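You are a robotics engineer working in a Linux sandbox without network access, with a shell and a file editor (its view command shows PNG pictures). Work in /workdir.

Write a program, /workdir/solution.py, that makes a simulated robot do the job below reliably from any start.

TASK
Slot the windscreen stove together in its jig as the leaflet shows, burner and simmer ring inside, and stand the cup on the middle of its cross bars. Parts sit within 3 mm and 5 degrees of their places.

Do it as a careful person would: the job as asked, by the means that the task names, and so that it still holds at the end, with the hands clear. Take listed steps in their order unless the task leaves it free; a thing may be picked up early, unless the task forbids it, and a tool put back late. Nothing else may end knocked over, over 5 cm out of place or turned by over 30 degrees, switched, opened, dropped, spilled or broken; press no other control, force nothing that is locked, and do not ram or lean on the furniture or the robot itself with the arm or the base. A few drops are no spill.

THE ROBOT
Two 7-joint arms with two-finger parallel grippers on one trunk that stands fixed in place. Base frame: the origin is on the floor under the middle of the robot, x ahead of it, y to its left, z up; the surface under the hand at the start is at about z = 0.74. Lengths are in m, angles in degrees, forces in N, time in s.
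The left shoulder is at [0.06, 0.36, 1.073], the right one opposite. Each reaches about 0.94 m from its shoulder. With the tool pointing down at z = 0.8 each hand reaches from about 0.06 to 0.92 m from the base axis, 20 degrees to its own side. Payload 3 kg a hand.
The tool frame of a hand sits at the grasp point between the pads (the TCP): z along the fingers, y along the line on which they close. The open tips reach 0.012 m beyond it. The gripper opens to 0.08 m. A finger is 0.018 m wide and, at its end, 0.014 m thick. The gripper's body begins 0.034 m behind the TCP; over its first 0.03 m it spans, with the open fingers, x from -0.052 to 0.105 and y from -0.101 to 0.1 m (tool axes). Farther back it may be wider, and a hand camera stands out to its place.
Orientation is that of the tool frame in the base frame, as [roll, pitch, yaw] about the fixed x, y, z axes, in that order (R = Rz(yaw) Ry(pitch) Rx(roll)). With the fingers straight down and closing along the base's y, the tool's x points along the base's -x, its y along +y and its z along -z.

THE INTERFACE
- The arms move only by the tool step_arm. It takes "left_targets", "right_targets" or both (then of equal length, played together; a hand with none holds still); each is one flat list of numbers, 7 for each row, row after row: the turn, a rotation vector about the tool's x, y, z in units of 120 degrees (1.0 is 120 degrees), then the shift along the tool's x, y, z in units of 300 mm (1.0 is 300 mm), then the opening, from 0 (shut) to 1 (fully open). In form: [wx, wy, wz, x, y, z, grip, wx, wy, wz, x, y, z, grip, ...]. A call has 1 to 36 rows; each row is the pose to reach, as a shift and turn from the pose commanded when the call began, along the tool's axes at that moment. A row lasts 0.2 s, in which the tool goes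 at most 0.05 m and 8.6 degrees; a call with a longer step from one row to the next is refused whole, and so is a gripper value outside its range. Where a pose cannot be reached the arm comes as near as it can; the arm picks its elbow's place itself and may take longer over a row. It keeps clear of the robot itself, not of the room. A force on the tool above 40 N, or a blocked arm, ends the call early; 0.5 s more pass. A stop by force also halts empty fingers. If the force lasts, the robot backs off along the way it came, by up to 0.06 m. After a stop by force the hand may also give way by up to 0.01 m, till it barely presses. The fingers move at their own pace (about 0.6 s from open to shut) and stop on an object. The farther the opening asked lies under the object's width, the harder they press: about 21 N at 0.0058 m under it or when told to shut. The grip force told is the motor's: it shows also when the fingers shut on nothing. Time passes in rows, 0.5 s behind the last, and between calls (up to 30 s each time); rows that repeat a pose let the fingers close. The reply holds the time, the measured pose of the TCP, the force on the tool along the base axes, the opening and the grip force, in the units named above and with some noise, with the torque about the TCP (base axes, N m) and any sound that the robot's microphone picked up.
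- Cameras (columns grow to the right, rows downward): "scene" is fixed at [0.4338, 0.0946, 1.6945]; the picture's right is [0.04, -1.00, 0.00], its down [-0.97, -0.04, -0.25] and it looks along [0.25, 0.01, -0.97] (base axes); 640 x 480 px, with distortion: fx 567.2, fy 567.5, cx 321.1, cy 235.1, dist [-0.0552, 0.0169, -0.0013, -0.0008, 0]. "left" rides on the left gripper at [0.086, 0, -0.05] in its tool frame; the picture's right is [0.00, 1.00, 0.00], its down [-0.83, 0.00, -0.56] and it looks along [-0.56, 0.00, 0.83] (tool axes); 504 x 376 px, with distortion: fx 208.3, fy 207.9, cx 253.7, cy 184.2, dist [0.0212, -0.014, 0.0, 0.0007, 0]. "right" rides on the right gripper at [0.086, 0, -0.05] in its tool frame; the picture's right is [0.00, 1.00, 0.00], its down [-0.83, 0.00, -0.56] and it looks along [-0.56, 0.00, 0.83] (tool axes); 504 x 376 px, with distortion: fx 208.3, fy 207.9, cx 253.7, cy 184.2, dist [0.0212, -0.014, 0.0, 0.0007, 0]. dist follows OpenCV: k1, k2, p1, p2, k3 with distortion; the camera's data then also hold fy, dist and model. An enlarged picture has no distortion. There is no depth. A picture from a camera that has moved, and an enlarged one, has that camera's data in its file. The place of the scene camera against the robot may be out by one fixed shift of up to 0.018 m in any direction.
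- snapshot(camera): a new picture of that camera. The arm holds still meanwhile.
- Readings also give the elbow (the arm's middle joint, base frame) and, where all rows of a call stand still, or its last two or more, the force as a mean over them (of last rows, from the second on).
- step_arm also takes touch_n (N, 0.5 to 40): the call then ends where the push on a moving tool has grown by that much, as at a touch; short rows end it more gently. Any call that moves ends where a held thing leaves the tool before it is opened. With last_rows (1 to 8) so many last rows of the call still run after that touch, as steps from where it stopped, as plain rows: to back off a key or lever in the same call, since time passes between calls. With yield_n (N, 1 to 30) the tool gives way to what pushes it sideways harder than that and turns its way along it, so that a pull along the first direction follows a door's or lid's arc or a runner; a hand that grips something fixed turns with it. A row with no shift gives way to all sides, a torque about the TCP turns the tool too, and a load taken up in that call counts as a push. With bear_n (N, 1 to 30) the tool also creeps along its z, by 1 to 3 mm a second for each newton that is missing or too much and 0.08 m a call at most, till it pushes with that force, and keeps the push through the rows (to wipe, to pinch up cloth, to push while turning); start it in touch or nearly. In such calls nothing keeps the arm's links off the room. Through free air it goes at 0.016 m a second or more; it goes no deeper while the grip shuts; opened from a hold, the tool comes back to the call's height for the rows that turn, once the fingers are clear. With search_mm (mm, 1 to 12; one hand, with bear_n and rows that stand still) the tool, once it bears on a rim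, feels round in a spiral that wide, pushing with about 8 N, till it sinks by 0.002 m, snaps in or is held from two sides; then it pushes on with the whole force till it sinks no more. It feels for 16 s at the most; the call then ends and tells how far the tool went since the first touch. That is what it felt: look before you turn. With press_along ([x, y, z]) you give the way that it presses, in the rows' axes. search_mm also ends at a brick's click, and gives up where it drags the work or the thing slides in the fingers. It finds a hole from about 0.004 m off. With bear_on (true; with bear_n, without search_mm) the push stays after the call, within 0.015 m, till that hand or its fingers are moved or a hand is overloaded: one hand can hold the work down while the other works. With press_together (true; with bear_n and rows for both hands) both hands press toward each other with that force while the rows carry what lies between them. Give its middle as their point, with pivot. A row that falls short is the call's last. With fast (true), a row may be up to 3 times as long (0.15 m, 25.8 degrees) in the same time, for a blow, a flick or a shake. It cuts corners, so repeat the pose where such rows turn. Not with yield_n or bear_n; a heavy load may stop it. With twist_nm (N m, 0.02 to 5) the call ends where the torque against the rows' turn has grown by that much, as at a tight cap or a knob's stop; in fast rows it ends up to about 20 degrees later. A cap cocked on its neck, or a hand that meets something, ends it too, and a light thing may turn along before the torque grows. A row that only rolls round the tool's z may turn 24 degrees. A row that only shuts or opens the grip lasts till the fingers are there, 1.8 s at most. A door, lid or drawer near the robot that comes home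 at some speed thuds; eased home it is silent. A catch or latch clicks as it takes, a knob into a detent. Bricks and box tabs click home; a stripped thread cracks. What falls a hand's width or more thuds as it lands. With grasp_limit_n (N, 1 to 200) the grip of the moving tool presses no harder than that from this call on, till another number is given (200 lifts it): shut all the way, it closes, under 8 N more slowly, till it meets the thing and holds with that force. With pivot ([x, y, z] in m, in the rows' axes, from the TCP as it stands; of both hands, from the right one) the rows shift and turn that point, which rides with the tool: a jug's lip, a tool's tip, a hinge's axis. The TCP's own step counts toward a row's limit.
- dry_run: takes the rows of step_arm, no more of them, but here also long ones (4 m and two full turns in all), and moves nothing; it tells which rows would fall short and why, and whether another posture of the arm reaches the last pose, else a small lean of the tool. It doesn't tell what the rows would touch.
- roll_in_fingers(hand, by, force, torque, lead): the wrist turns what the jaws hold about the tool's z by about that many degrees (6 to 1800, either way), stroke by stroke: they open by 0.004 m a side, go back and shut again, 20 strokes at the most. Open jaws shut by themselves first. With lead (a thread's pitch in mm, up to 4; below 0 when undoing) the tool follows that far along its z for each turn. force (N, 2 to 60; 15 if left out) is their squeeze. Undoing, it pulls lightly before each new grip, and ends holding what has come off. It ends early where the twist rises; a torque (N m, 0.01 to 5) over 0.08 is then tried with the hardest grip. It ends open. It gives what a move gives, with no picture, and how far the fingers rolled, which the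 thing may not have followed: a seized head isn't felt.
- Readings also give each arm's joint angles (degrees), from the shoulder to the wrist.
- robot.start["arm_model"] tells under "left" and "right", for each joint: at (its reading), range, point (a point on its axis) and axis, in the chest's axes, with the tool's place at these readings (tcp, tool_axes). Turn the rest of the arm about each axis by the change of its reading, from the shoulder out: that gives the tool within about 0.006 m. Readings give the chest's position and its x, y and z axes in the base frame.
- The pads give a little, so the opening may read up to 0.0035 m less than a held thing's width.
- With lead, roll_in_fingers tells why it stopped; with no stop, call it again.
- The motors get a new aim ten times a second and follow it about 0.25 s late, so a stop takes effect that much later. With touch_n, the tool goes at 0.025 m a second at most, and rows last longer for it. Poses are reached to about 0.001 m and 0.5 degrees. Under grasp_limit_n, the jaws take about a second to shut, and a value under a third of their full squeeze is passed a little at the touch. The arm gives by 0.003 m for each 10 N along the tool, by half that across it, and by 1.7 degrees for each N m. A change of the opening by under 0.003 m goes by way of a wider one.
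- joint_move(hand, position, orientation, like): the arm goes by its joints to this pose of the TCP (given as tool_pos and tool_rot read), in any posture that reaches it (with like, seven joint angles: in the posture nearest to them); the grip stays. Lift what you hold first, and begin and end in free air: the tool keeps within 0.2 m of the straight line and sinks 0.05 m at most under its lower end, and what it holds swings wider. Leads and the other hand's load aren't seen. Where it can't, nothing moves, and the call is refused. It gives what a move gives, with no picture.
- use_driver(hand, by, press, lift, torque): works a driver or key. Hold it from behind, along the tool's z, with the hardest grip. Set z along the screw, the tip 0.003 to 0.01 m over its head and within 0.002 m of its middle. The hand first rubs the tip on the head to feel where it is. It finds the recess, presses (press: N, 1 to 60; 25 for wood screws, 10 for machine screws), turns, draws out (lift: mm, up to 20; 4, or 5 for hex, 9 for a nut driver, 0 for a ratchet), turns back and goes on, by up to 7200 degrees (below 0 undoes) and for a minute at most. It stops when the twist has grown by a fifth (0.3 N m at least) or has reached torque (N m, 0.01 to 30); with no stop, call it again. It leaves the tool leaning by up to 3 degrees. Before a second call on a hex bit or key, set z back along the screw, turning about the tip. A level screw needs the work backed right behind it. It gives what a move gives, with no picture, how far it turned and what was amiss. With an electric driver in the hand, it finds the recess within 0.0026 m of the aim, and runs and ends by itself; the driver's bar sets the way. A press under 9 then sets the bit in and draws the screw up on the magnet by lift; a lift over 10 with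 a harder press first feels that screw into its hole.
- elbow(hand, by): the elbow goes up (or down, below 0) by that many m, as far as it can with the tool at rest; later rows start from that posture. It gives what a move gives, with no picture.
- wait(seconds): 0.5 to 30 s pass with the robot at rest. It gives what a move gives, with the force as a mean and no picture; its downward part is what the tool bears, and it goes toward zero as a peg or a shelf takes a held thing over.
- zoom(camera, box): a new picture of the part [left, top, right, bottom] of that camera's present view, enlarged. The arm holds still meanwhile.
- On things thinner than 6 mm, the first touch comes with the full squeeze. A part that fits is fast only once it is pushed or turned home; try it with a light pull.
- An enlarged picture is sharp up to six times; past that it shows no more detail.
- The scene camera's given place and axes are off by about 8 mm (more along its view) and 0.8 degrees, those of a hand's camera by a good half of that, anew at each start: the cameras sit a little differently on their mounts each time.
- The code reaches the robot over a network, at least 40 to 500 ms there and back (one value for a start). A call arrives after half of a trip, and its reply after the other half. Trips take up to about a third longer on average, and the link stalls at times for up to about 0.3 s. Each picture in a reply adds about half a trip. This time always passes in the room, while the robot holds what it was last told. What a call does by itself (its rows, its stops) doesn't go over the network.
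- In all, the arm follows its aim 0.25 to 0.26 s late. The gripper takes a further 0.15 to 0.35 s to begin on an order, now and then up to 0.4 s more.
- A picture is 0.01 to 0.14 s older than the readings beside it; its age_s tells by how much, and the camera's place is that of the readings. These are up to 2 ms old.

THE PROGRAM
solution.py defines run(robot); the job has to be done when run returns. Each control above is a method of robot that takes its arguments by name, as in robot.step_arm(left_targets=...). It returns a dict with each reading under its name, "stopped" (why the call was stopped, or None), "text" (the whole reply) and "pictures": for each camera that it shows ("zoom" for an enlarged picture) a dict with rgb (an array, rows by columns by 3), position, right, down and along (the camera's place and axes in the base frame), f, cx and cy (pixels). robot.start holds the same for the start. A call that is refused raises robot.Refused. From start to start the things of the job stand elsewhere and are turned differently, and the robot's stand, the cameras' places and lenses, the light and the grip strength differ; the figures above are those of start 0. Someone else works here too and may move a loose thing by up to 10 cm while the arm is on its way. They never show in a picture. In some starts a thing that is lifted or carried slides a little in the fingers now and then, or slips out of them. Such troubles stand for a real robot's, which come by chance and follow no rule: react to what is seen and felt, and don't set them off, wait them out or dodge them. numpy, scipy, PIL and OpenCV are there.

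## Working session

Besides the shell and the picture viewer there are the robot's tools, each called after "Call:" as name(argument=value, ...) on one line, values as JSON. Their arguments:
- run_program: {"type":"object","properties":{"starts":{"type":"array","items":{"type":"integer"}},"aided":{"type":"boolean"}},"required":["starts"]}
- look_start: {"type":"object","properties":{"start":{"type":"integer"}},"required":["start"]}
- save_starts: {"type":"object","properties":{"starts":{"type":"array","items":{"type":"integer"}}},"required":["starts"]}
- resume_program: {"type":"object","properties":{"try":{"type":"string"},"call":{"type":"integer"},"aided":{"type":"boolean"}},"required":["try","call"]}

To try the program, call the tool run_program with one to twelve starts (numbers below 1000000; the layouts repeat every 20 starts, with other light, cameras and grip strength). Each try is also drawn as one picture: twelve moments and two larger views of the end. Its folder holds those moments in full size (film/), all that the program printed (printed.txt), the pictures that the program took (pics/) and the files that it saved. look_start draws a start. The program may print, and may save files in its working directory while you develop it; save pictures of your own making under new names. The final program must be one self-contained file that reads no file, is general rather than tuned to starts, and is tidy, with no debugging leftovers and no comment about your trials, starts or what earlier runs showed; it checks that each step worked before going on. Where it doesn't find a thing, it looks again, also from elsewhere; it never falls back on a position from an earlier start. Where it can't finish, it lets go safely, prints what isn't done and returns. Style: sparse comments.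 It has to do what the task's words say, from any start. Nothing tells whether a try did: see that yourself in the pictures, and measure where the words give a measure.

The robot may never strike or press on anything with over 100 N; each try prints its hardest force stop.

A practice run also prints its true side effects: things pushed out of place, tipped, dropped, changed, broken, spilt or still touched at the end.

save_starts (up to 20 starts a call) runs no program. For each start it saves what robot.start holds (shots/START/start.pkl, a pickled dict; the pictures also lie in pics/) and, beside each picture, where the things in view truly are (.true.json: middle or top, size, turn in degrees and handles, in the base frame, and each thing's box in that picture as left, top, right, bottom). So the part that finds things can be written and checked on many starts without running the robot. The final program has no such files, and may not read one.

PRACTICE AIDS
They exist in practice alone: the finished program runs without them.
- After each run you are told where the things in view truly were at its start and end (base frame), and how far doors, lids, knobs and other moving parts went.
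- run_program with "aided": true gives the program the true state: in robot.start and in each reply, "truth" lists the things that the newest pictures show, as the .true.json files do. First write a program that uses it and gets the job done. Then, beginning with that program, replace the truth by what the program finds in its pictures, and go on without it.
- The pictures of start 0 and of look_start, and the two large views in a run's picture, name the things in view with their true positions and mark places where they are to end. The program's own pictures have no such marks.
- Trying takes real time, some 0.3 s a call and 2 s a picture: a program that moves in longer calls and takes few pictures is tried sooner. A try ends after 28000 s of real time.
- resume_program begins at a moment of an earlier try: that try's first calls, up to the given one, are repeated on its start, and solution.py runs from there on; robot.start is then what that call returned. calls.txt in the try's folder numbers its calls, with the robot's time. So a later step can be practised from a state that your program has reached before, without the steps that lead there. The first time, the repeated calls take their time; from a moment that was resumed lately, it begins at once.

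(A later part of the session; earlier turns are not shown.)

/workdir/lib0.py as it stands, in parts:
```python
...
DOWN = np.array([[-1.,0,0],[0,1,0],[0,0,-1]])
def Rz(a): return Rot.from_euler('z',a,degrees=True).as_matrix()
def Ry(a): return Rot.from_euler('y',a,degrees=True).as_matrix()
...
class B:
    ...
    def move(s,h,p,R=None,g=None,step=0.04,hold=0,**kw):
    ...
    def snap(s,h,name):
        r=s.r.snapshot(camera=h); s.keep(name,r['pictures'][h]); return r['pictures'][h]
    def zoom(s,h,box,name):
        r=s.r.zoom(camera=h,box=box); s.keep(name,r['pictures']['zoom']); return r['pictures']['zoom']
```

Call:
run_program(starts=[0], aided=true)

```text
start 0: the program ran to its end; ended at 6 s after 8 calls; force stops 0; side effects: none; picture: runs/002_start0/film.png
truly, at the start (base frame, m): blue jet burner middle [0.785, 0.365, 0.762], turned 92.0 degrees; brass simmer ring middle [0.408, 0.247, 0.746], turned 87.0 degrees; silver side wall middle [0.755, 0.211, 0.784], turned 0.0 degrees; silver side wall middle [0.755, 0.261, 0.784], turned 0.0 degrees; black end wall middle [0.755, 0.309, 0.784], turned 0.0 degrees; black end wall middle [0.755, -0.031, 0.784], turned 0.0 degrees; brass cross bar middle [0.755, -0.08, 0.764], turned 0.0 degrees; red cross bar middle [0.755, -0.13, 0.764], turned 0.0 degrees; orange banded cup middle [0.524, 0.012, 0.777], turned -103.0 degrees; red lead middle [0.634, 0.51, 0.743]; stove floor plate middle [0.695, 0.09, 0.76], turned -90.0 degrees; slot stove project board middle [0.695, 0.09, 0.752], turned -90.0 degrees; red plug middle [0.752, 0.48, 0.746], turned -90.0 degrees; red plug middle [0.752, 0.54, 0.746], turned -90.0 degrees
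truly, at the end (base frame, m): blue jet burner middle [0.785, 0.365, 0.762], turned 92.0 degrees; brass simmer ring middle [0.408, 0.247, 0.746], turned 87.0 degrees; silver side wall middle [0.755, 0.211, 0.784], turned 0.0 degrees; silver side wall middle [0.755, 0.261, 0.784], turned 0.0 degrees; black end wall middle [0.755, 0.309, 0.784], turned 0.0 degrees; black end wall middle [0.755, -0.031, 0.784], turned 0.0 degrees; brass cross bar middle [0.755, -0.08, 0.764], turned 0.0 degrees; red cross bar middle [0.755, -0.13, 0.764], turned 0.0 degrees; orange banded cup middle [0.524, 0.012, 0.777], turned -103.0 degrees; stove floor plate middle [0.695, 0.09, 0.76], turned -90.0 degrees; slot stove project board middle [0.695, 0.09, 0.752], turned -90.0 degrees; windscreen stove leaflet middle [0.965, 0.048, 0.873], turned -86.0 degrees; red lead middle [0.634, 0.51, 0.743]; grey lead middle [0.634, 0.65, 0.742]; red plug middle [0.752, 0.48, 0.746], turned -90.0 degrees; red plug middle [0.752, 0.54, 0.746], turned -90.0 degrees
[-179.9, 0.1, -180.0]
left_ft_force: [0.3, 0.4, 0.4]
left_moment: [-0.05, 0.07, -0.02]
left_width: 0.0799
left_gripper_force: 0.1
left_joint angles: [-5.4, -24.7, -7.5, 147.4, -3.5, 57.2, -10.3]
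left_elbow: [0.0009, 0.3641, 1.3937]
right_tool_pos: [0.6238, -0.1428, 1.0664]
right_tool_rot: [180.0, 0.0, 180.0]
right_ft_force: [0.9, -0.7, -0.6]
right_moment: [-0.01, 0.03, 0.0]
right_width: 0.08
right_gripper_force: 0.1
right_joint angles: [16.4, 9.8, 5.0, 106.6, -1.0, 63.6, 21.7]
right_elbow: [0.1887, -0.3166, 1.3729]
left joints allow a turn about the tool's z of: [240.0, -180.0]
chest position: [0.0004, 0.0, 1.073]
chest axes: [[1.0, 0.0001, -0.0002], [-0.0001, 1.0, 0.0], [0.0002, 0.0, 1.0]]
dict_keys([])
t: 4.0
left_tool_pos: [0.4488, 0.4505, 1.0491]
left_tool_rot: [-180.0, 0.0, -180.0]
left_ft_force: [0.0, 0.3, 0.5]
left_moment: [-0.02, 0.0, 0.01]
left_width: 0.0799
left_gripper_force: 0.1
left_joint angles: [-5.4, -24.7, -7.4, 147.3, -3.7, 57.3, -10.1]
left_elbow: [0.0009, 0.3641, 1.3937]
right_tool_pos: [0.6997, 0.09, 0.9815]
right_tool_rot: [-179.9, 14.7, 179.8]
right_ft_force: [-0.5, -0.5, 1.0]
right_moment: [0.01, 0.0, 0.0]
right_width: 0.08
right_gripper_force: 0.0
right_joint angles: [33.3, 41.8, 4.9, 73.4, -15.1, 54.0, 44.6]
right_elbow: [0.2811, -0.2046, 1.254]
right joints allow a turn about the tool's z of: [80.0, -270.0]
chest position: [-0.0, -0.0002, 1.073]
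chest axes: [[1.0, 0.0, 0.0002], [0.0, 1.0, 0.0001], [-0.0002, -0.0001, 1.0]]
t: 5.9
left_tool_pos: [0.4493, 0.4508, 1.0486]
left_tool_rot: [-180.0, 0.0, -179.9]
left_ft_force: [-0.4, -0.2, 0.1]
left_moment: [-0.01, 0.0, -0.01]
left_width: 0.0799
left_gripper_force: 0.1
left_joint angles: [-5.4, -24.6, -7.4, 147.3, -3.7, 57.3, -10.1]
left_elbow: [0.0008, 0.3662, 1.395]
right_tool_pos: [0.7399, 0.0909, 0.8985]
right_tool_rot: [179.7, 45.1, -180.0]
right_ft_force: [-0.2, 0.0, -0.7]
right_moment: [0.03, -0.07, 0.01]
right_width: 0.08
right_gripper_force: 0.1
right_joint angles: [49.8, 50.6, -21.2, 82.5, -42.2, 17.2, 78.4]
right_elbow: [0.2723, -0.1546, 1.2152]
right joints allow a turn about the tool's z of: [100.0, -300.0]
chest position: [0.0003, 0.0001, 1.073]
chest axes: [[1.0, 0.0, -0.0001], [0.0, 1.0, -0.0001], [0.0001, 0.0001, 1.0]]
{'position': array([0.643 , 0.0913, 0.8739]), 'right': array([-0.0034,  1.    ,  0.0039]), 'down': array([ 0.1851, -0.0033,  0.9827]), 'along': array([ 0.9827,  0.0041, -0.1851]), 'f': 403.4, 'cx': 259.4, 'cy': 316.6, 'age_s': 0.047, 'rgb': (376, 504, 3)}
```

```bash
cd /workdir && ls -R runs/ | head -60; cat runs/002_start0/calls.txt | cut -c1-300; head -c 2500 runs/002_start0/printed.txt
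```

```text
runs/:
002_start0

runs/002_start0:
calls.txt
film
film.png
pics
printed.txt
r0.pkl
r0.png
r1.pkl
r1.png
r1z.pkl
r1z.png
s_floor.pkl
s_floor.png
solution.py

runs/002_start0/film:
00_0s.png
01_0s.png
02_0s.png
03_6s.png
04_6s.png
05_6s.png
06_6s.png
07_6s.png
08_6s.png
09_6s.png
10_6s.png
11_6s.png

runs/002_start0/pics:
000_left.json
000_left.png
000_right.json
000_right.png
000_scene.json
000_scene.png
001_zoom.json
001_zoom.png
002_zoom.json
002_zoom.png
005_right.json
005_right.png
008_right.json
008_right.png
009_zoom.json
009_zoom.png
1 0.1 s zoom
2 0.4 s zoom
3 1.9 s step_arm
4 4.0 s step_arm
5 4.2 s snapshot
6 5.9 s step_arm
7 6.1 s snapshot
8 6.3 s zoom
4.50 times; it has an f, cx and cy of its own
dict_keys(['stopped', 'text', '4.50 times; it has an f, cx and cy of its own', 'truth', 'pictures'])
{'position': array([0.4338, 0.0946, 1.6945]), 'right': array([ 0.0446, -0.999 ,  0.    ]), 'down': array([-0.966 , -0.0431, -0.2547]), 'along': array([ 0.2545,  0.0114, -0.967 ]), 'f': 2553.5, 'cx': 369.7, 'cy': 1066.5, 'age_s': 0.082, 'rgb': (480, 640, 3)}
t: 1.9
left_tool_pos: [0.4491, 0.4505, 1.0485]
left_tool_rot: [-179.9, 0.1, -180.0]
left_ft_force: [0.3, 0.4, 0.4]
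left_moment: [-0.05, 0.07, -0.02]
left_width: 0.0799
left_gripper_force: 0.1
left_joint angles: [-5.4, -24.7, -7.5, 147.4, -3.5, 57.2, -10.3]
left_elbow: [0.0009, 0.3641, 1.3937]
right_tool_pos: [0.6238, -0.1428, 1.0664]
right_tool_rot: [180.0, 0.0, 180.0]
right_ft_force: [0.9, -0.7, -0.6]
right_moment: [-0.01, 0.03, 0.0]
right_width: 0.08
right_gripper_force: 0.1
right_joint angles: [16.4, 9.8, 5.0, 106.6, -1.0, 63.6, 21.7]
right_elbow: [0.1887, -0.3166, 1.3729]
left joints allow a turn about the tool's z of: [240.0, -180.0]
chest position: [0.0004, 0.0, 1.073]
chest axes: [[1.0, 0.0001, -0.0002], [-0.0001, 1.0, 0.0], [0.0002, 0.0, 1.0]]
dict_keys([])
t: 4.0
left_tool_pos: [0.4488, 0.4505, 1.0491]
left_tool_rot: [-180.0, 0.0, -180.0]
left_ft_force: [0.0, 0.3, 0.5]
left_moment: [-0.02, 0.0, 0.01]
left_width: 0.0799
left_gripper_force: 0.1
left_joint angles: [-5.4, -24.7, -7.4, 147.3, -3.7, 57.3, -10.1]
left_elbow: [0.0009, 0.3641, 1.3937]
right_tool_pos: [0.6997, 0.09, 0.9815]
right_tool_rot: [-179.9, 14.7, 179.8]
right_ft_force: [-0.5, -0.5, 1.0]
right_moment: [0.01, 0.0, 0.0]
right_width: 0.08
right_gripper_force: 0.0
right_joint angles: [33.3, 41.8, 4.9, 73.4, -15.1, 54.0, 44.6]
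right_elbow: [0.2811, -0.2046, 1.254]
right joints allow a turn about the tool's z of: [80.0, -270.0]
chest position: [-0.0, -0.0002, 1.073]
chest axes: [[1.0, 0.0, 0.0002], [0.0, 1.0, 0.0001], [-0.0002, -0.0001, 1.0]]
t: 5.9
left_tool_pos: [0.4493, 0.4508, 1.0486]
left_tool_rot: [-180.0, 0.0, -179.9]
left_ft_force: [-0.4, -0.2, 0.1]
left_moment: [-0.01, 0.0, -0.01]
left_width: 0.0799
left_gripper_force: 0.1
left_joint angles: [-5.4, -24.6, -7.4, 147.3, -3.7, 57.3, -10.1]
left_elbow: [0.0008, 0.3662, 1.395]
right_tool_pos: [0.7399, 0.0909, 0.8985]
right_tool_rot: [179.7, 45.1, -180.0]
right_ft_force: [-0.2, 0.0, -0.7]
right_moment: [0.03, -0.07, 0.01]
right_width: 0.08
right_gripper_force: 0.1
right_joint angles: [49.8, 50.6, -21.2, 82.5, -42.2, 17.2, 78.4]
right_elbow
```

View /workdir/runs/002_start0/r1.png

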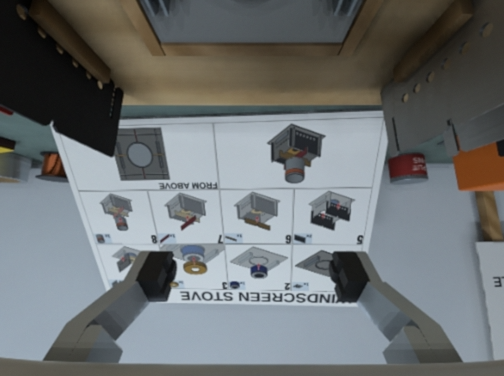

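View /workdir/runs/002_start0/s_floor.png

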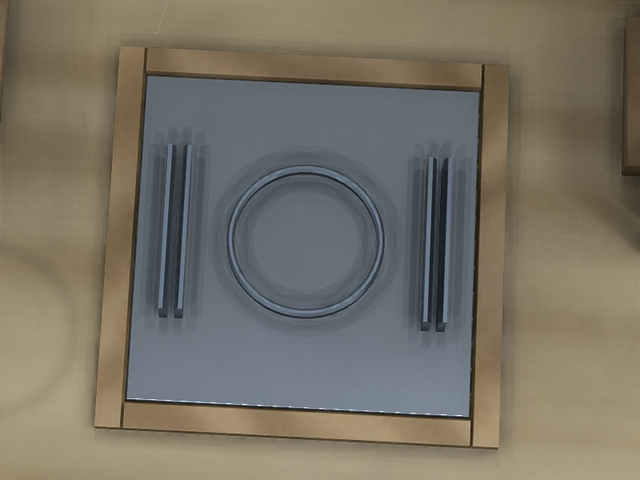

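View /workdir/runs/002_start0/film.png

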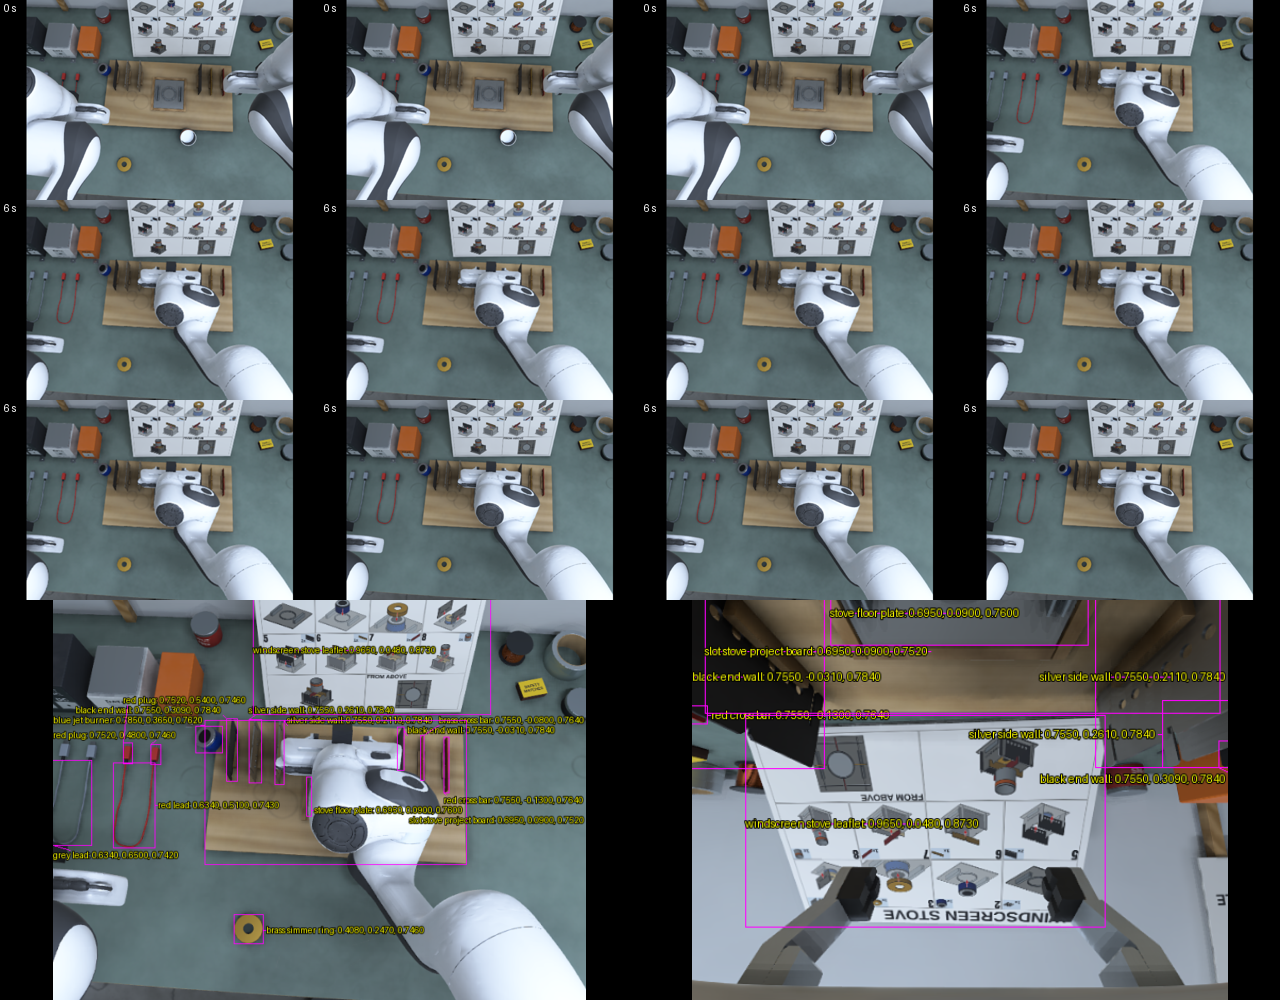

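```bash
cd /workdir && cat lib0.py > solution.py; cat >> solution.py <<'EOF'
def run(robot):
    b=B(robot)
    pos=robot.start['pictures']['scene']['position']
    if abs(pos[0]-0.407)<0.02:
        for i,(x,y) in enumerate([(100,105),(170,80),(240,58),(305,32),(132,162),(198,138),(258,112),(322,85),(187,192),(300,145)]):
            b.zoom('scene',[x-53,max(0,y-40),x+53,max(0,y-40)+80],f'L{i}')
    else:
        for i,(x,y) in enumerate([(335,262),(300,255),(455,290),(495,330),(360,305),(410,320),(232,265),(235,300)]):
            b.zoom('scene',[x-53,max(0,y-40),x+53,max(0,y-40)+80],f'P{i}')
EOF
```

```text
(no output)
```

Call:
run_program(starts=[2,15])

```text
start 2: the program ran to its end; ended at 2 s after 10 calls; force stops 0; side effects: none; picture: runs/003_start2/film.png
truly, at the start (base frame, m): blue jet burner middle [0.851, -0.027, 0.762], turned -84.0 degrees; brass simmer ring middle [0.546, 0.065, 0.755], turned -1.0 degrees; silver side wall middle [0.755, 0.161, 0.784], turned 0.0 degrees; silver side wall middle [0.755, 0.211, 0.784], turned 0.0 degrees; black end wall middle [0.755, 0.259, 0.784], turned 0.0 degrees; black end wall middle [0.755, -0.081, 0.784], turned 0.0 degrees; brass cross bar middle [0.755, -0.13, 0.764], turned 0.0 degrees; red cross bar middle [0.755, -0.18, 0.764], turned 0.0 degrees; orange banded cup middle [0.744, -0.242, 0.778], turned 24.0 degrees; red lead middle [0.634, 0.46, 0.743]; red plug middle [0.752, 0.43, 0.746], turned -90.0 degrees; red plug middle [0.752, 0.49, 0.746], turned -90.0 degrees; stove floor plate middle [0.695, 0.04, 0.76], turned -90.0 degrees; slot stove project board middle [0.695, 0.04, 0.752], turned -90.0 degrees; grey lead middle [0.634, 0.6, 0.742]; grey plug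 middle [0.751, 0.57, 0.745], turned -90.0 degrees
truly, at the end (base frame, m): blue jet burner middle [0.851, -0.027, 0.762], turned -84.0 degrees; brass simmer ring middle [0.546, 0.065, 0.755], turned -1.0 degrees; silver side wall middle [0.755, 0.161, 0.784], turned 0.0 degrees; silver side wall middle [0.755, 0.211, 0.784], turned 0.0 degrees; black end wall middle [0.755, 0.259, 0.784], turned 0.0 degrees; black end wall middle [0.755, -0.081, 0.784], turned 0.0 degrees; brass cross bar middle [0.755, -0.13, 0.764], turned 0.0 degrees; red cross bar middle [0.755, -0.18, 0.764], turned 0.0 degrees; orange banded cup middle [0.744, -0.242, 0.778], turned 24.0 degrees; red lead middle [0.634, 0.46, 0.743]; red plug middle [0.752, 0.43, 0.746], turned -90.0 degrees; red plug middle [0.752, 0.49, 0.746], turned -90.0 degrees; stove floor plate middle [0.695, 0.04, 0.76], turned -90.0 degrees; slot stove project board middle [0.695, 0.04, 0.752], turned -90.0 degrees; grey lead middle [0.634, 0.6, 0.742]; grey plug middle [0.751, 0.57, 0.745], turned -90.0 degrees

start 15: the program ran to its end; ended at 2 s after 8 calls; force stops 0; side effects: none; picture: runs/003_start15/film.png
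truly, at the start (base frame, m): blue jet burner middle [0.696, 0.241, 0.755], turned -19.0 degrees; brass simmer ring middle [0.613, 0.076, 0.758], turned 151.0 degrees; silver side wall middle [0.805, 0.061, 0.784], turned 0.0 degrees; silver side wall middle [0.805, 0.111, 0.784], turned 0.0 degrees; black end wall middle [0.805, 0.159, 0.784], turned 0.0 degrees; black end wall middle [0.805, -0.181, 0.784], turned 0.0 degrees; brass cross bar middle [0.805, -0.23, 0.764], turned 0.0 degrees; red cross bar middle [0.805, -0.28, 0.764], turned 0.0 degrees; orange banded cup middle [0.699, -0.198, 0.783], turned -172.0 degrees; stove floor plate middle [0.745, -0.06, 0.76], turned -90.0 degrees; slot stove project board middle [0.745, -0.06, 0.752], turned -90.0 degrees; red lead middle [0.684, 0.36, 0.743]; red plug middle [0.802, 0.33, 0.746], turned -90.0 degrees; grey lead middle [0.684, 0.5, 0.742]; red plug middle [0.802, 0.39, 0.746], turned -90.0 degrees
truly, at the end (base frame, m): blue jet burner middle [0.696, 0.241, 0.755], turned -19.0 degrees; brass simmer ring middle [0.613, 0.076, 0.758], turned 151.0 degrees; silver side wall middle [0.805, 0.061, 0.784], turned 0.0 degrees; silver side wall middle [0.805, 0.111, 0.784], turned 0.0 degrees; black end wall middle [0.805, 0.159, 0.784], turned 0.0 degrees; black end wall middle [0.805, -0.181, 0.784], turned 0.0 degrees; brass cross bar middle [0.805, -0.23, 0.764], turned 0.0 degrees; red cross bar middle [0.805, -0.28, 0.764], turned 0.0 degrees; orange banded cup middle [0.699, -0.198, 0.783], turned -172.0 degrees; stove floor plate middle [0.745, -0.06, 0.76], turned -90.0 degrees; slot stove project board middle [0.745, -0.06, 0.752], turned -90.0 degrees; red lead middle [0.684, 0.36, 0.743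]; red plug middle [0.802, 0.33, 0.746], turned -90.0 degrees; grey lead middle [0.684, 0.5, 0.742]; red plug middle [0.802, 0.39, 0.746], turned -90.0 degrees
```

```bash
cd /workdir && cat > mont.py <<'EOF'
import sys,cv2,numpy as np
def mont(files,out,cols=3,scale=1.0,gamma=1.0,label=True):
    ims=[cv2.imread(f) if isinstance(f,str) else f for f in files]
    h=max(i.shape[0] for i in ims); w=max(i.shape[1] for i in ims)
    rows=(len(ims)+cols-1)//cols
    M=np.zeros((rows*h,cols*w,3),np.uint8)
    for k,i in enumerate(ims):
        i=(255*(i/255.)**gamma).astype(np.uint8)
        if label and isinstance(files[k],str): cv2.putText(i,'/'.join(files[k].split('/')[-2:])[:-4],(3,14),0,0.5,(0,255,255),1)
        M[k//cols*h:k//cols*h+i.shape[0],k%cols*w:k%cols*w+i.shape[1]]=i
    if scale!=1: M=cv2.resize(M,None,fx=scale,fy=scale,interpolation=cv2.INTER_AREA if scale<1 else cv2.INTER_CUBIC)
    cv2.imwrite(out,M)
if __name__=='__main__':
    mont(sys.argv[5:],sys.argv[1],int(sys.argv[2]),float(sys.argv[3]),float(sys.argv[4]))
EOF
python3 mont.py tmp/a.png 4 0.75 0.8 runs/003_start2/L?.png; python3 mont.py tmp/b.png 3 1 0.6 runs/003_start15/P[0-5].png
```

```text
(no output)
```

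View /workdir/tmp/a.png

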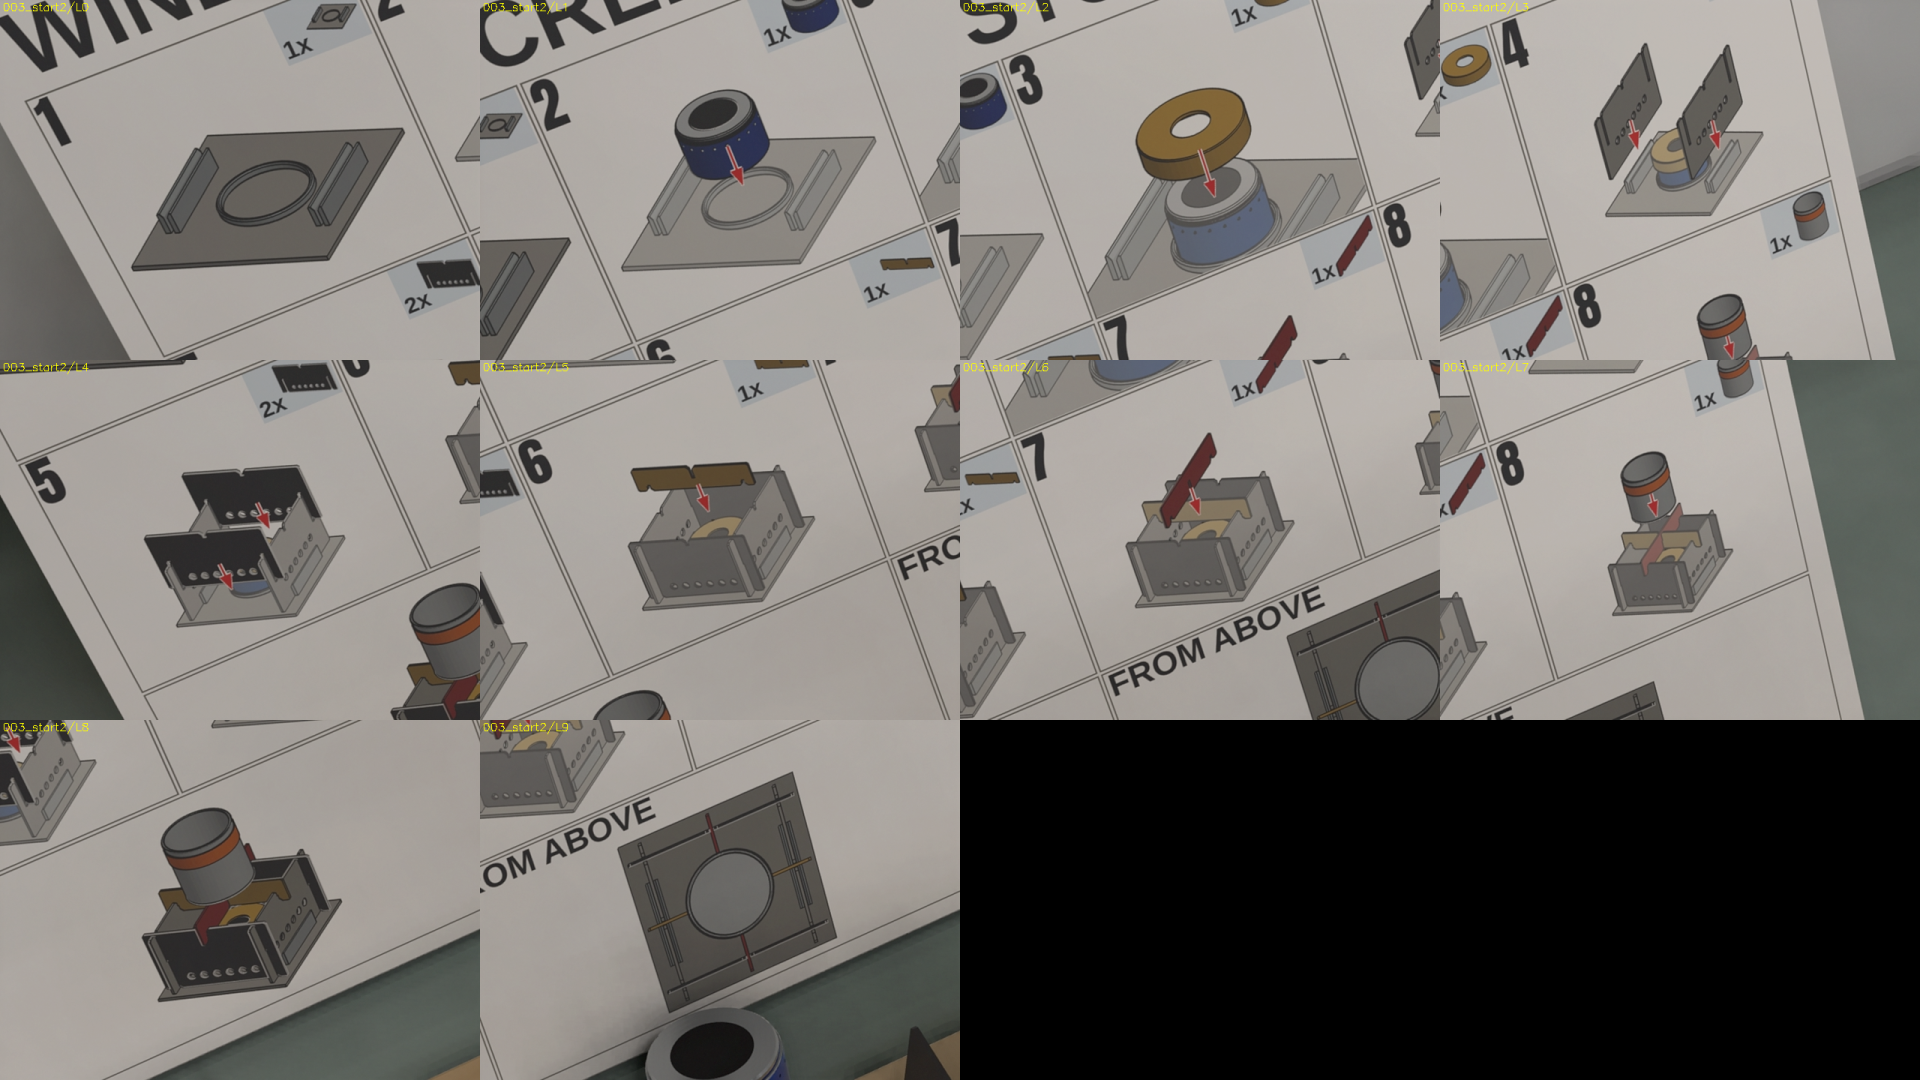

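View /workdir/tmp/b.png

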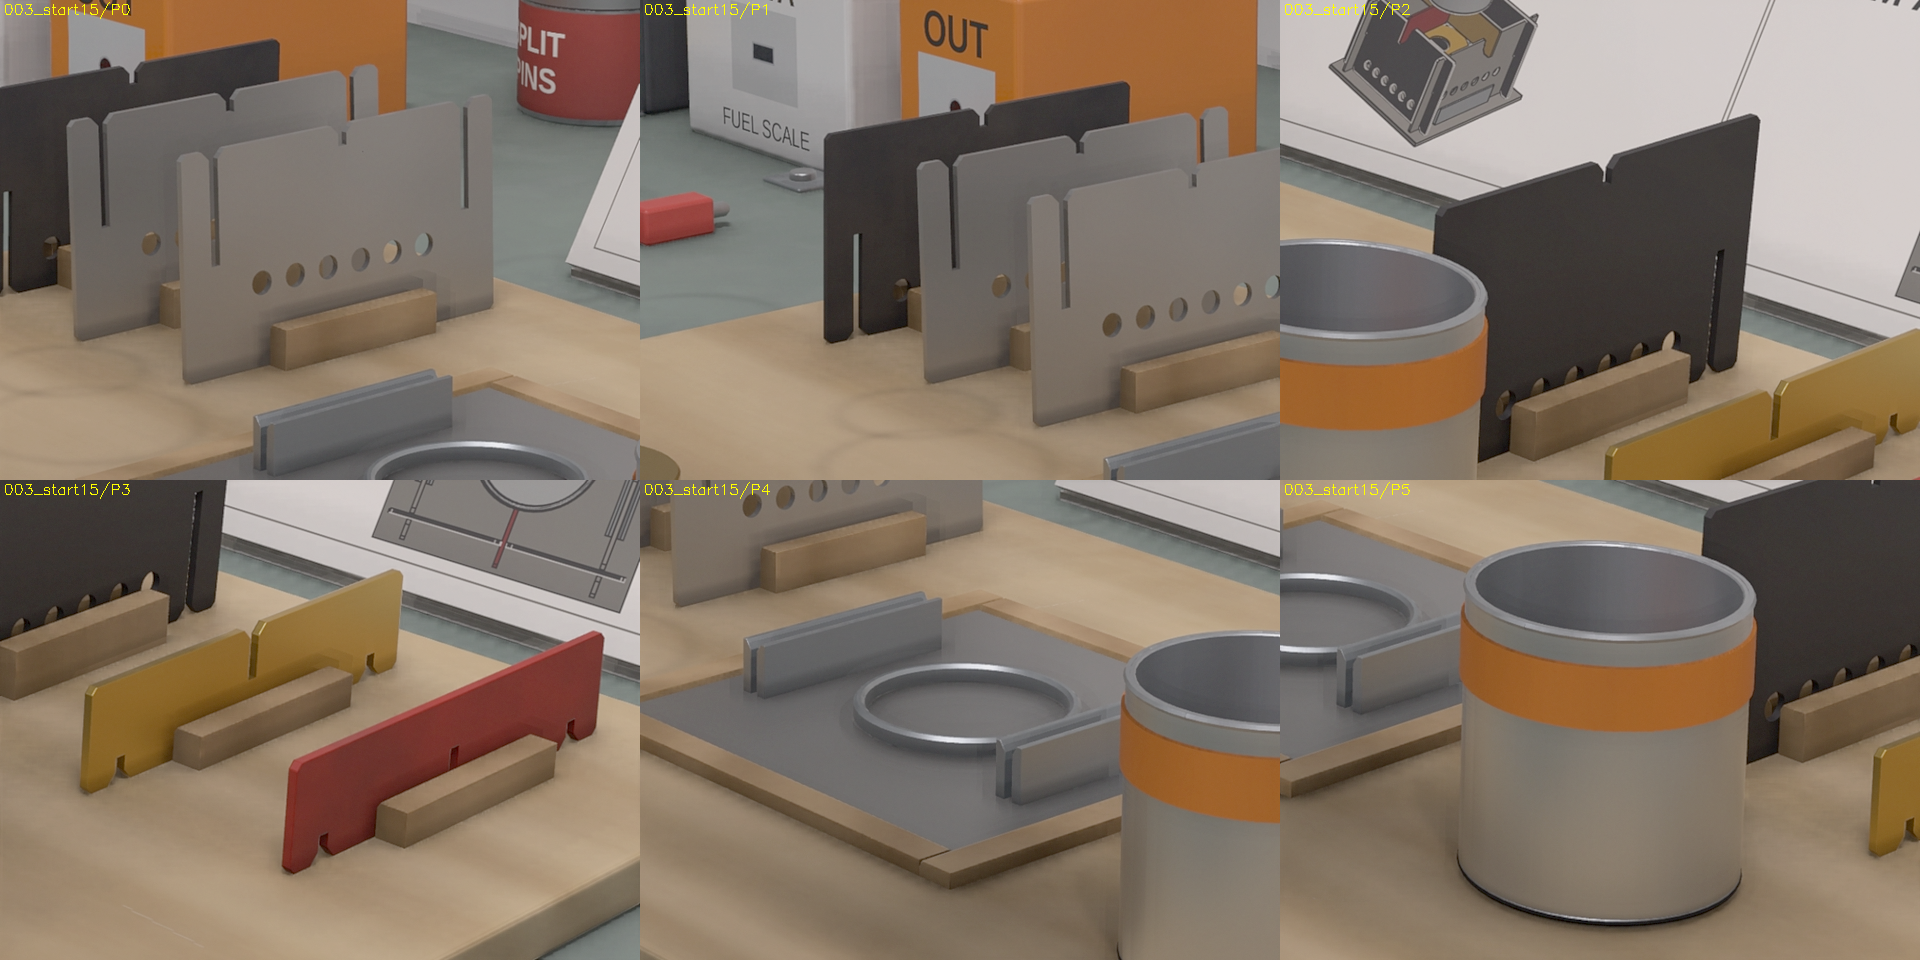

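```bash
cd /workdir && cat > geo.py <<'EOF'
import numpy as np, cv2, pickle
def load(f): return pickle.load(open(f,'rb'))
def proj(p,X):
    R=np.array([p['right'],p['down'],p['along']]); c=(np.atleast_2d(X)-p['position'])@R.T
    x,y=c[:,0]/c[:,2],c[:,1]/c[:,2]
    if 'dist' in p:
        k1,k2,p1,p2,k3=p['dist']; r2=x*x+y*y; g=1+k1*r2+k2*r2*r2+k3*r2**3
        x,y=x*g+2*p1*x*y+p2*(r2+2*x*x),y*g+p1*(r2+2*y*y)+2*p2*x*y
    return np.c_[p['f']*x+p['cx'],p.get('fy',p['f'])*y+p['cy']]
def rect(p,o,u,v,ur,vr,res=0.0001):
    a=np.arange(ur[0],ur[1],res); b=np.arange(vr[1],vr[0],-res)
    A,Bb=np.meshgrid(a,b)
    X=np.array(o)+A[...,None]*np.array(u)+Bb[...,None]*np.array(v)
    q=proj(p,X.reshape(-1,3)).reshape(*A.shape,2).astype(np.float32)
    return cv2.remap(p['rgb'],q[...,0],q[...,1],cv2.INTER_CUBIC)
EOF
cat lib0.py > solution.py; cat >> solution.py <<'EOF'
def run(robot):
    b=B(robot)
    for i in range(4):
        r=robot.zoom(camera='right',box=[200,100,300,175]); z=r['pictures']['zoom']
        w=robot.wait(seconds=0.5)
        print(z['position'],z['right'],z['down'],z['along'],z['f'],z['cx'],z['cy'],w['right_tool_pos'],w['right_tool_rot'],w['right_ft_force'],w['right_width'],w['right_joint angles'])
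    r=robot.snapshot(camera='right'); print(r['text'], r.keys())
    rows=[]
    for i in range(1,11): rows+=[0,0,0,-0.05*i/0.3,0,0,1]
    r=robot.dry_run(right_targets=rows); print(r['text'],r.keys())
    r=robot.dry_run(right_targets=[0,0,0,-0.05/0.3,0,0,1]); print(r['text'],r.keys())
    print([a for a in dir(robot) if not a.startswith('_')])
    c=np.array([0.745,-0.06,0.752])
    b.move('left',[0.45,0.45,1.05],DOWN)
    def look(h,eye,target,name,half,yaw=None):
        # camera at eye looking to target, fingers below
        eye=c+eye; target=c+target
        d=target-eye; d/=np.linalg.norm(d)
        yaw=np.degrees(np.arctan2(d[1],d[0])); pitch=np.degrees(np.arccos(-d[2]))-34+18
        R=Rz(yaw)@Ry(-pitch)@DOWN
        p=eye-R@np.array([0.086,0,-0.05])
        print(name,p,yaw,pitch)
        r=b.move(h,p,R); print(r['stopped'],r[h+'_tool_pos'])
        pic=b.snap(h,name)
        Rc=np.array([pic['right'],pic['down'],pic['along']]); q=Rc@(target-pic['position']); u,v=pic['f']*q[:2]/q[2]+[pic['cx'],pic['cy']]
        w=half/q[2]*pic['f']
        b.zoom(h,[int(u-w),int(max(0,v-w*.75)),int(u+w),int(v+w*.75)],name+'z')
    look('right',[0.06,-0.42,0.16],[0.06,-0.19,0.012],'a',0.075)
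    look('right',[0.0,-0.3,0.2],[0.06,-0.12,0.03],'b',0.075)
    look('right',[-0.1,-0.06,0.2],[0.0,0,0.0],'c',0.09)
    look('right',[-0.18,-0.0,0.15],[0.0,0,0.0],'d',0.07)
EOF
```

```text
(no output)
```

Call:
run_program(starts=[15])

```text
start 15: the program ran to its end; ended at 19 s after 24 calls; force stops 0; side effects: none; picture: runs/004_start15/film.png
truly, at the start (base frame, m): blue jet burner middle [0.696, 0.241, 0.755], turned -19.0 degrees; brass simmer ring middle [0.613, 0.076, 0.758], turned 151.0 degrees; silver side wall middle [0.805, 0.061, 0.784], turned 0.0 degrees; silver side wall middle [0.805, 0.111, 0.784], turned 0.0 degrees; black end wall middle [0.805, 0.159, 0.784], turned 0.0 degrees; black end wall middle [0.805, -0.181, 0.784], turned 0.0 degrees; brass cross bar middle [0.805, -0.23, 0.764], turned 0.0 degrees; red cross bar middle [0.805, -0.28, 0.764], turned 0.0 degrees; orange banded cup middle [0.699, -0.198, 0.783], turned -172.0 degrees; stove floor plate middle [0.745, -0.06, 0.76], turned -90.0 degrees; slot stove project board middle [0.745, -0.06, 0.752], turned -90.0 degrees; red lead middle [0.684, 0.36, 0.743]; red plug middle [0.802, 0.33, 0.746], turned -90.0 degrees; grey lead middle [0.684, 0.5, 0.742]; red plug middle [0.802, 0.39, 0.746], turned -90.0 degrees
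truly, at the end (base frame, m): blue jet burner middle [0.696, 0.241, 0.755], turned -19.0 degrees; brass simmer ring middle [0.613, 0.076, 0.758], turned 151.0 degrees; silver side wall middle [0.805, 0.061, 0.784], turned 0.0 degrees; silver side wall middle [0.805, 0.111, 0.784], turned 0.0 degrees; black end wall middle [0.805, 0.159, 0.784], turned 0.0 degrees; black end wall middle [0.805, -0.181, 0.784], turned 0.0 degrees; brass cross bar middle [0.805, -0.23, 0.764], turned 0.0 degrees; red cross bar middle [0.805, -0.28, 0.764], turned 0.0 degrees; orange banded cup middle [0.699, -0.198, 0.783], turned -172.0 degrees; stove floor plate middle [0.745, -0.06, 0.76], turned -90.0 degrees; slot stove project board middle [0.745, -0.06, 0.752], turned -90.0 degrees; windscreen stove leaflet middle [1.021, -0.115, 0.873], turned -91.0 degrees; grey lead middle [0.684, 0.5, 0.742]; red lead middle [0.684, 0.36, 0.743]; red plug middle [0.802, 0.33, 0.746], turned -90.0 degrees
[ 0.4861 -0.2093  1.0403] [-1.e-04  1.e+00  0.e+00] [8.271e-01 1.000e-04 5.621e-01] [ 0.5621  0.     -0.8271] 1048.0 270.6 422.8 [0.5719, -0.2103, 0.989] [-180.0, 0.0, 180.0] [0.4, 0.0, -0.1] 0.0799 [11.5, 3.3, 4.8, 127.4, -0.4, 49.4, 16.5]
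[ 0.4861 -0.2093  1.0404] [-4.e-04  1.e+00  2.e-04] [8.268e-01 2.000e-04 5.624e-01] [ 5.624e-01  4.000e-04 -8.268e-01] 1048.0 270.6 422.8 [0.5719, -0.2103, 0.989] [-180.0, 0.0, 180.0] [-0.3, 0.0, -0.5] 0.0799 [11.5, 3.3, 4.8, 127.4, -0.4, 49.4, 16.5]
[ 0.4861 -0.2093  1.0404] [-4.e-04  1.e+00  2.e-04] [8.268e-01 2.000e-04 5.624e-01] [ 5.624e-01  4.000e-04 -8.268e-01] 1048.0 270.6 422.8 [0.5719, -0.2103, 0.989] [-180.0, 0.0, 180.0] [0.7, -0.4, -0.7] 0.0799 [11.5, 3.3, 4.8, 127.4, -0.4, 49.3, 16.5]
[ 0.4861 -0.2093  1.0404] [-4.e-04  1.e+00  2.e-04] [8.268e-01 2.000e-04 5.624e-01] [ 5.624e-01  4.000e-04 -8.268e-01] 1048.0 270.6 422.8 [0.5719, -0.2103, 0.989] [-180.0, 0.0, 180.0] [0.2, 0.5, -0.4] 0.0799 [11.5, 3.3, 4.8, 127.4, -0.4, 49.3, 16.5]
taken dict_keys(['stopped', 'text', 'taken', 'pictures'])
right hand would fall short: row 6, 7, 8, 9, 10 (row 6: the arm is stretched; short by 0.03 m and 0.0 degrees; no clear posture reaches the last pose from here) dict_keys(['stopped', 'text', 'right hand would fall short', 'pictures'])
every row is in reach dict_keys(['stopped', 'text', 'every row is in reach', 'pictures'])
['Refused', 'start']
a [ 0.805      -0.38237102  0.93109403] 90.0 41.23959983693184
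None [0.8053, -0.3818, 0.9312]
b [ 0.77643938 -0.26568187  0.95541418] 71.565051177078 32.14033803735548
None [0.7769, -0.2663, 0.9571]
c [ 0.72702755 -0.07078347  0.92470139] 30.96375653207353 14.246255653454714
None [0.7274, -0.0721, 0.9238]
d [ 0.66423378 -0.06        0.90897549] 0.0 34.19442890773481
None [0.6635, -0.0611, 0.9093]
```

Call:
look_start(start=16)

```text
t: 0.0
left_tool_pos: [0.5089, 0.2135, 1.0238]
left_tool_rot: [180.0, 0.0, -180.0]
left_ft_force: [0.2, -0.7, 0.2]
left_moment: [0.01, 0.02, 0.02]
left_width: 0.0802
left_gripper_force: 0.2
left_joint angles: [12.1, -9.6, 5.9, 136.9, 1.2, 52.6, 17.1]
left_elbow: [0.0868, 0.3443, 1.3967]
right_tool_pos: [0.6079, -0.2419, 1.032]
right_tool_rot: [180.0, 0.0, -180.0]
right_ft_force: [-0.5, -0.7, 0.6]
right_moment: [-0.01, -0.01, -0.03]
right_width: 0.0799
right_gripper_force: 0.1
right_joint angles: [6.9, 4.4, 5.3, 119.0, -0.5, 56.6, 12.5]
right_elbow: [0.1656, -0.3407, 1.3821]
chest position: [-0.0, 0.0, 1.073]
chest axes: [[1.0, 0.0, 0.0], [0.0, 1.0, 0.0], [0.0, 0.0, 1.0]]
pictures: runs/005_start16/pics/000_scene.png, runs/005_start16/pics/000_right.png, runs/005_start16/pics/000_left.png
```

```bash
cd /workdir && python3 mont.py tmp/a.png 4 0.95 0.7 runs/004_start15/{a,b,c,d,az,bz,cz,dz}.png
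```

```text
(no output)
```

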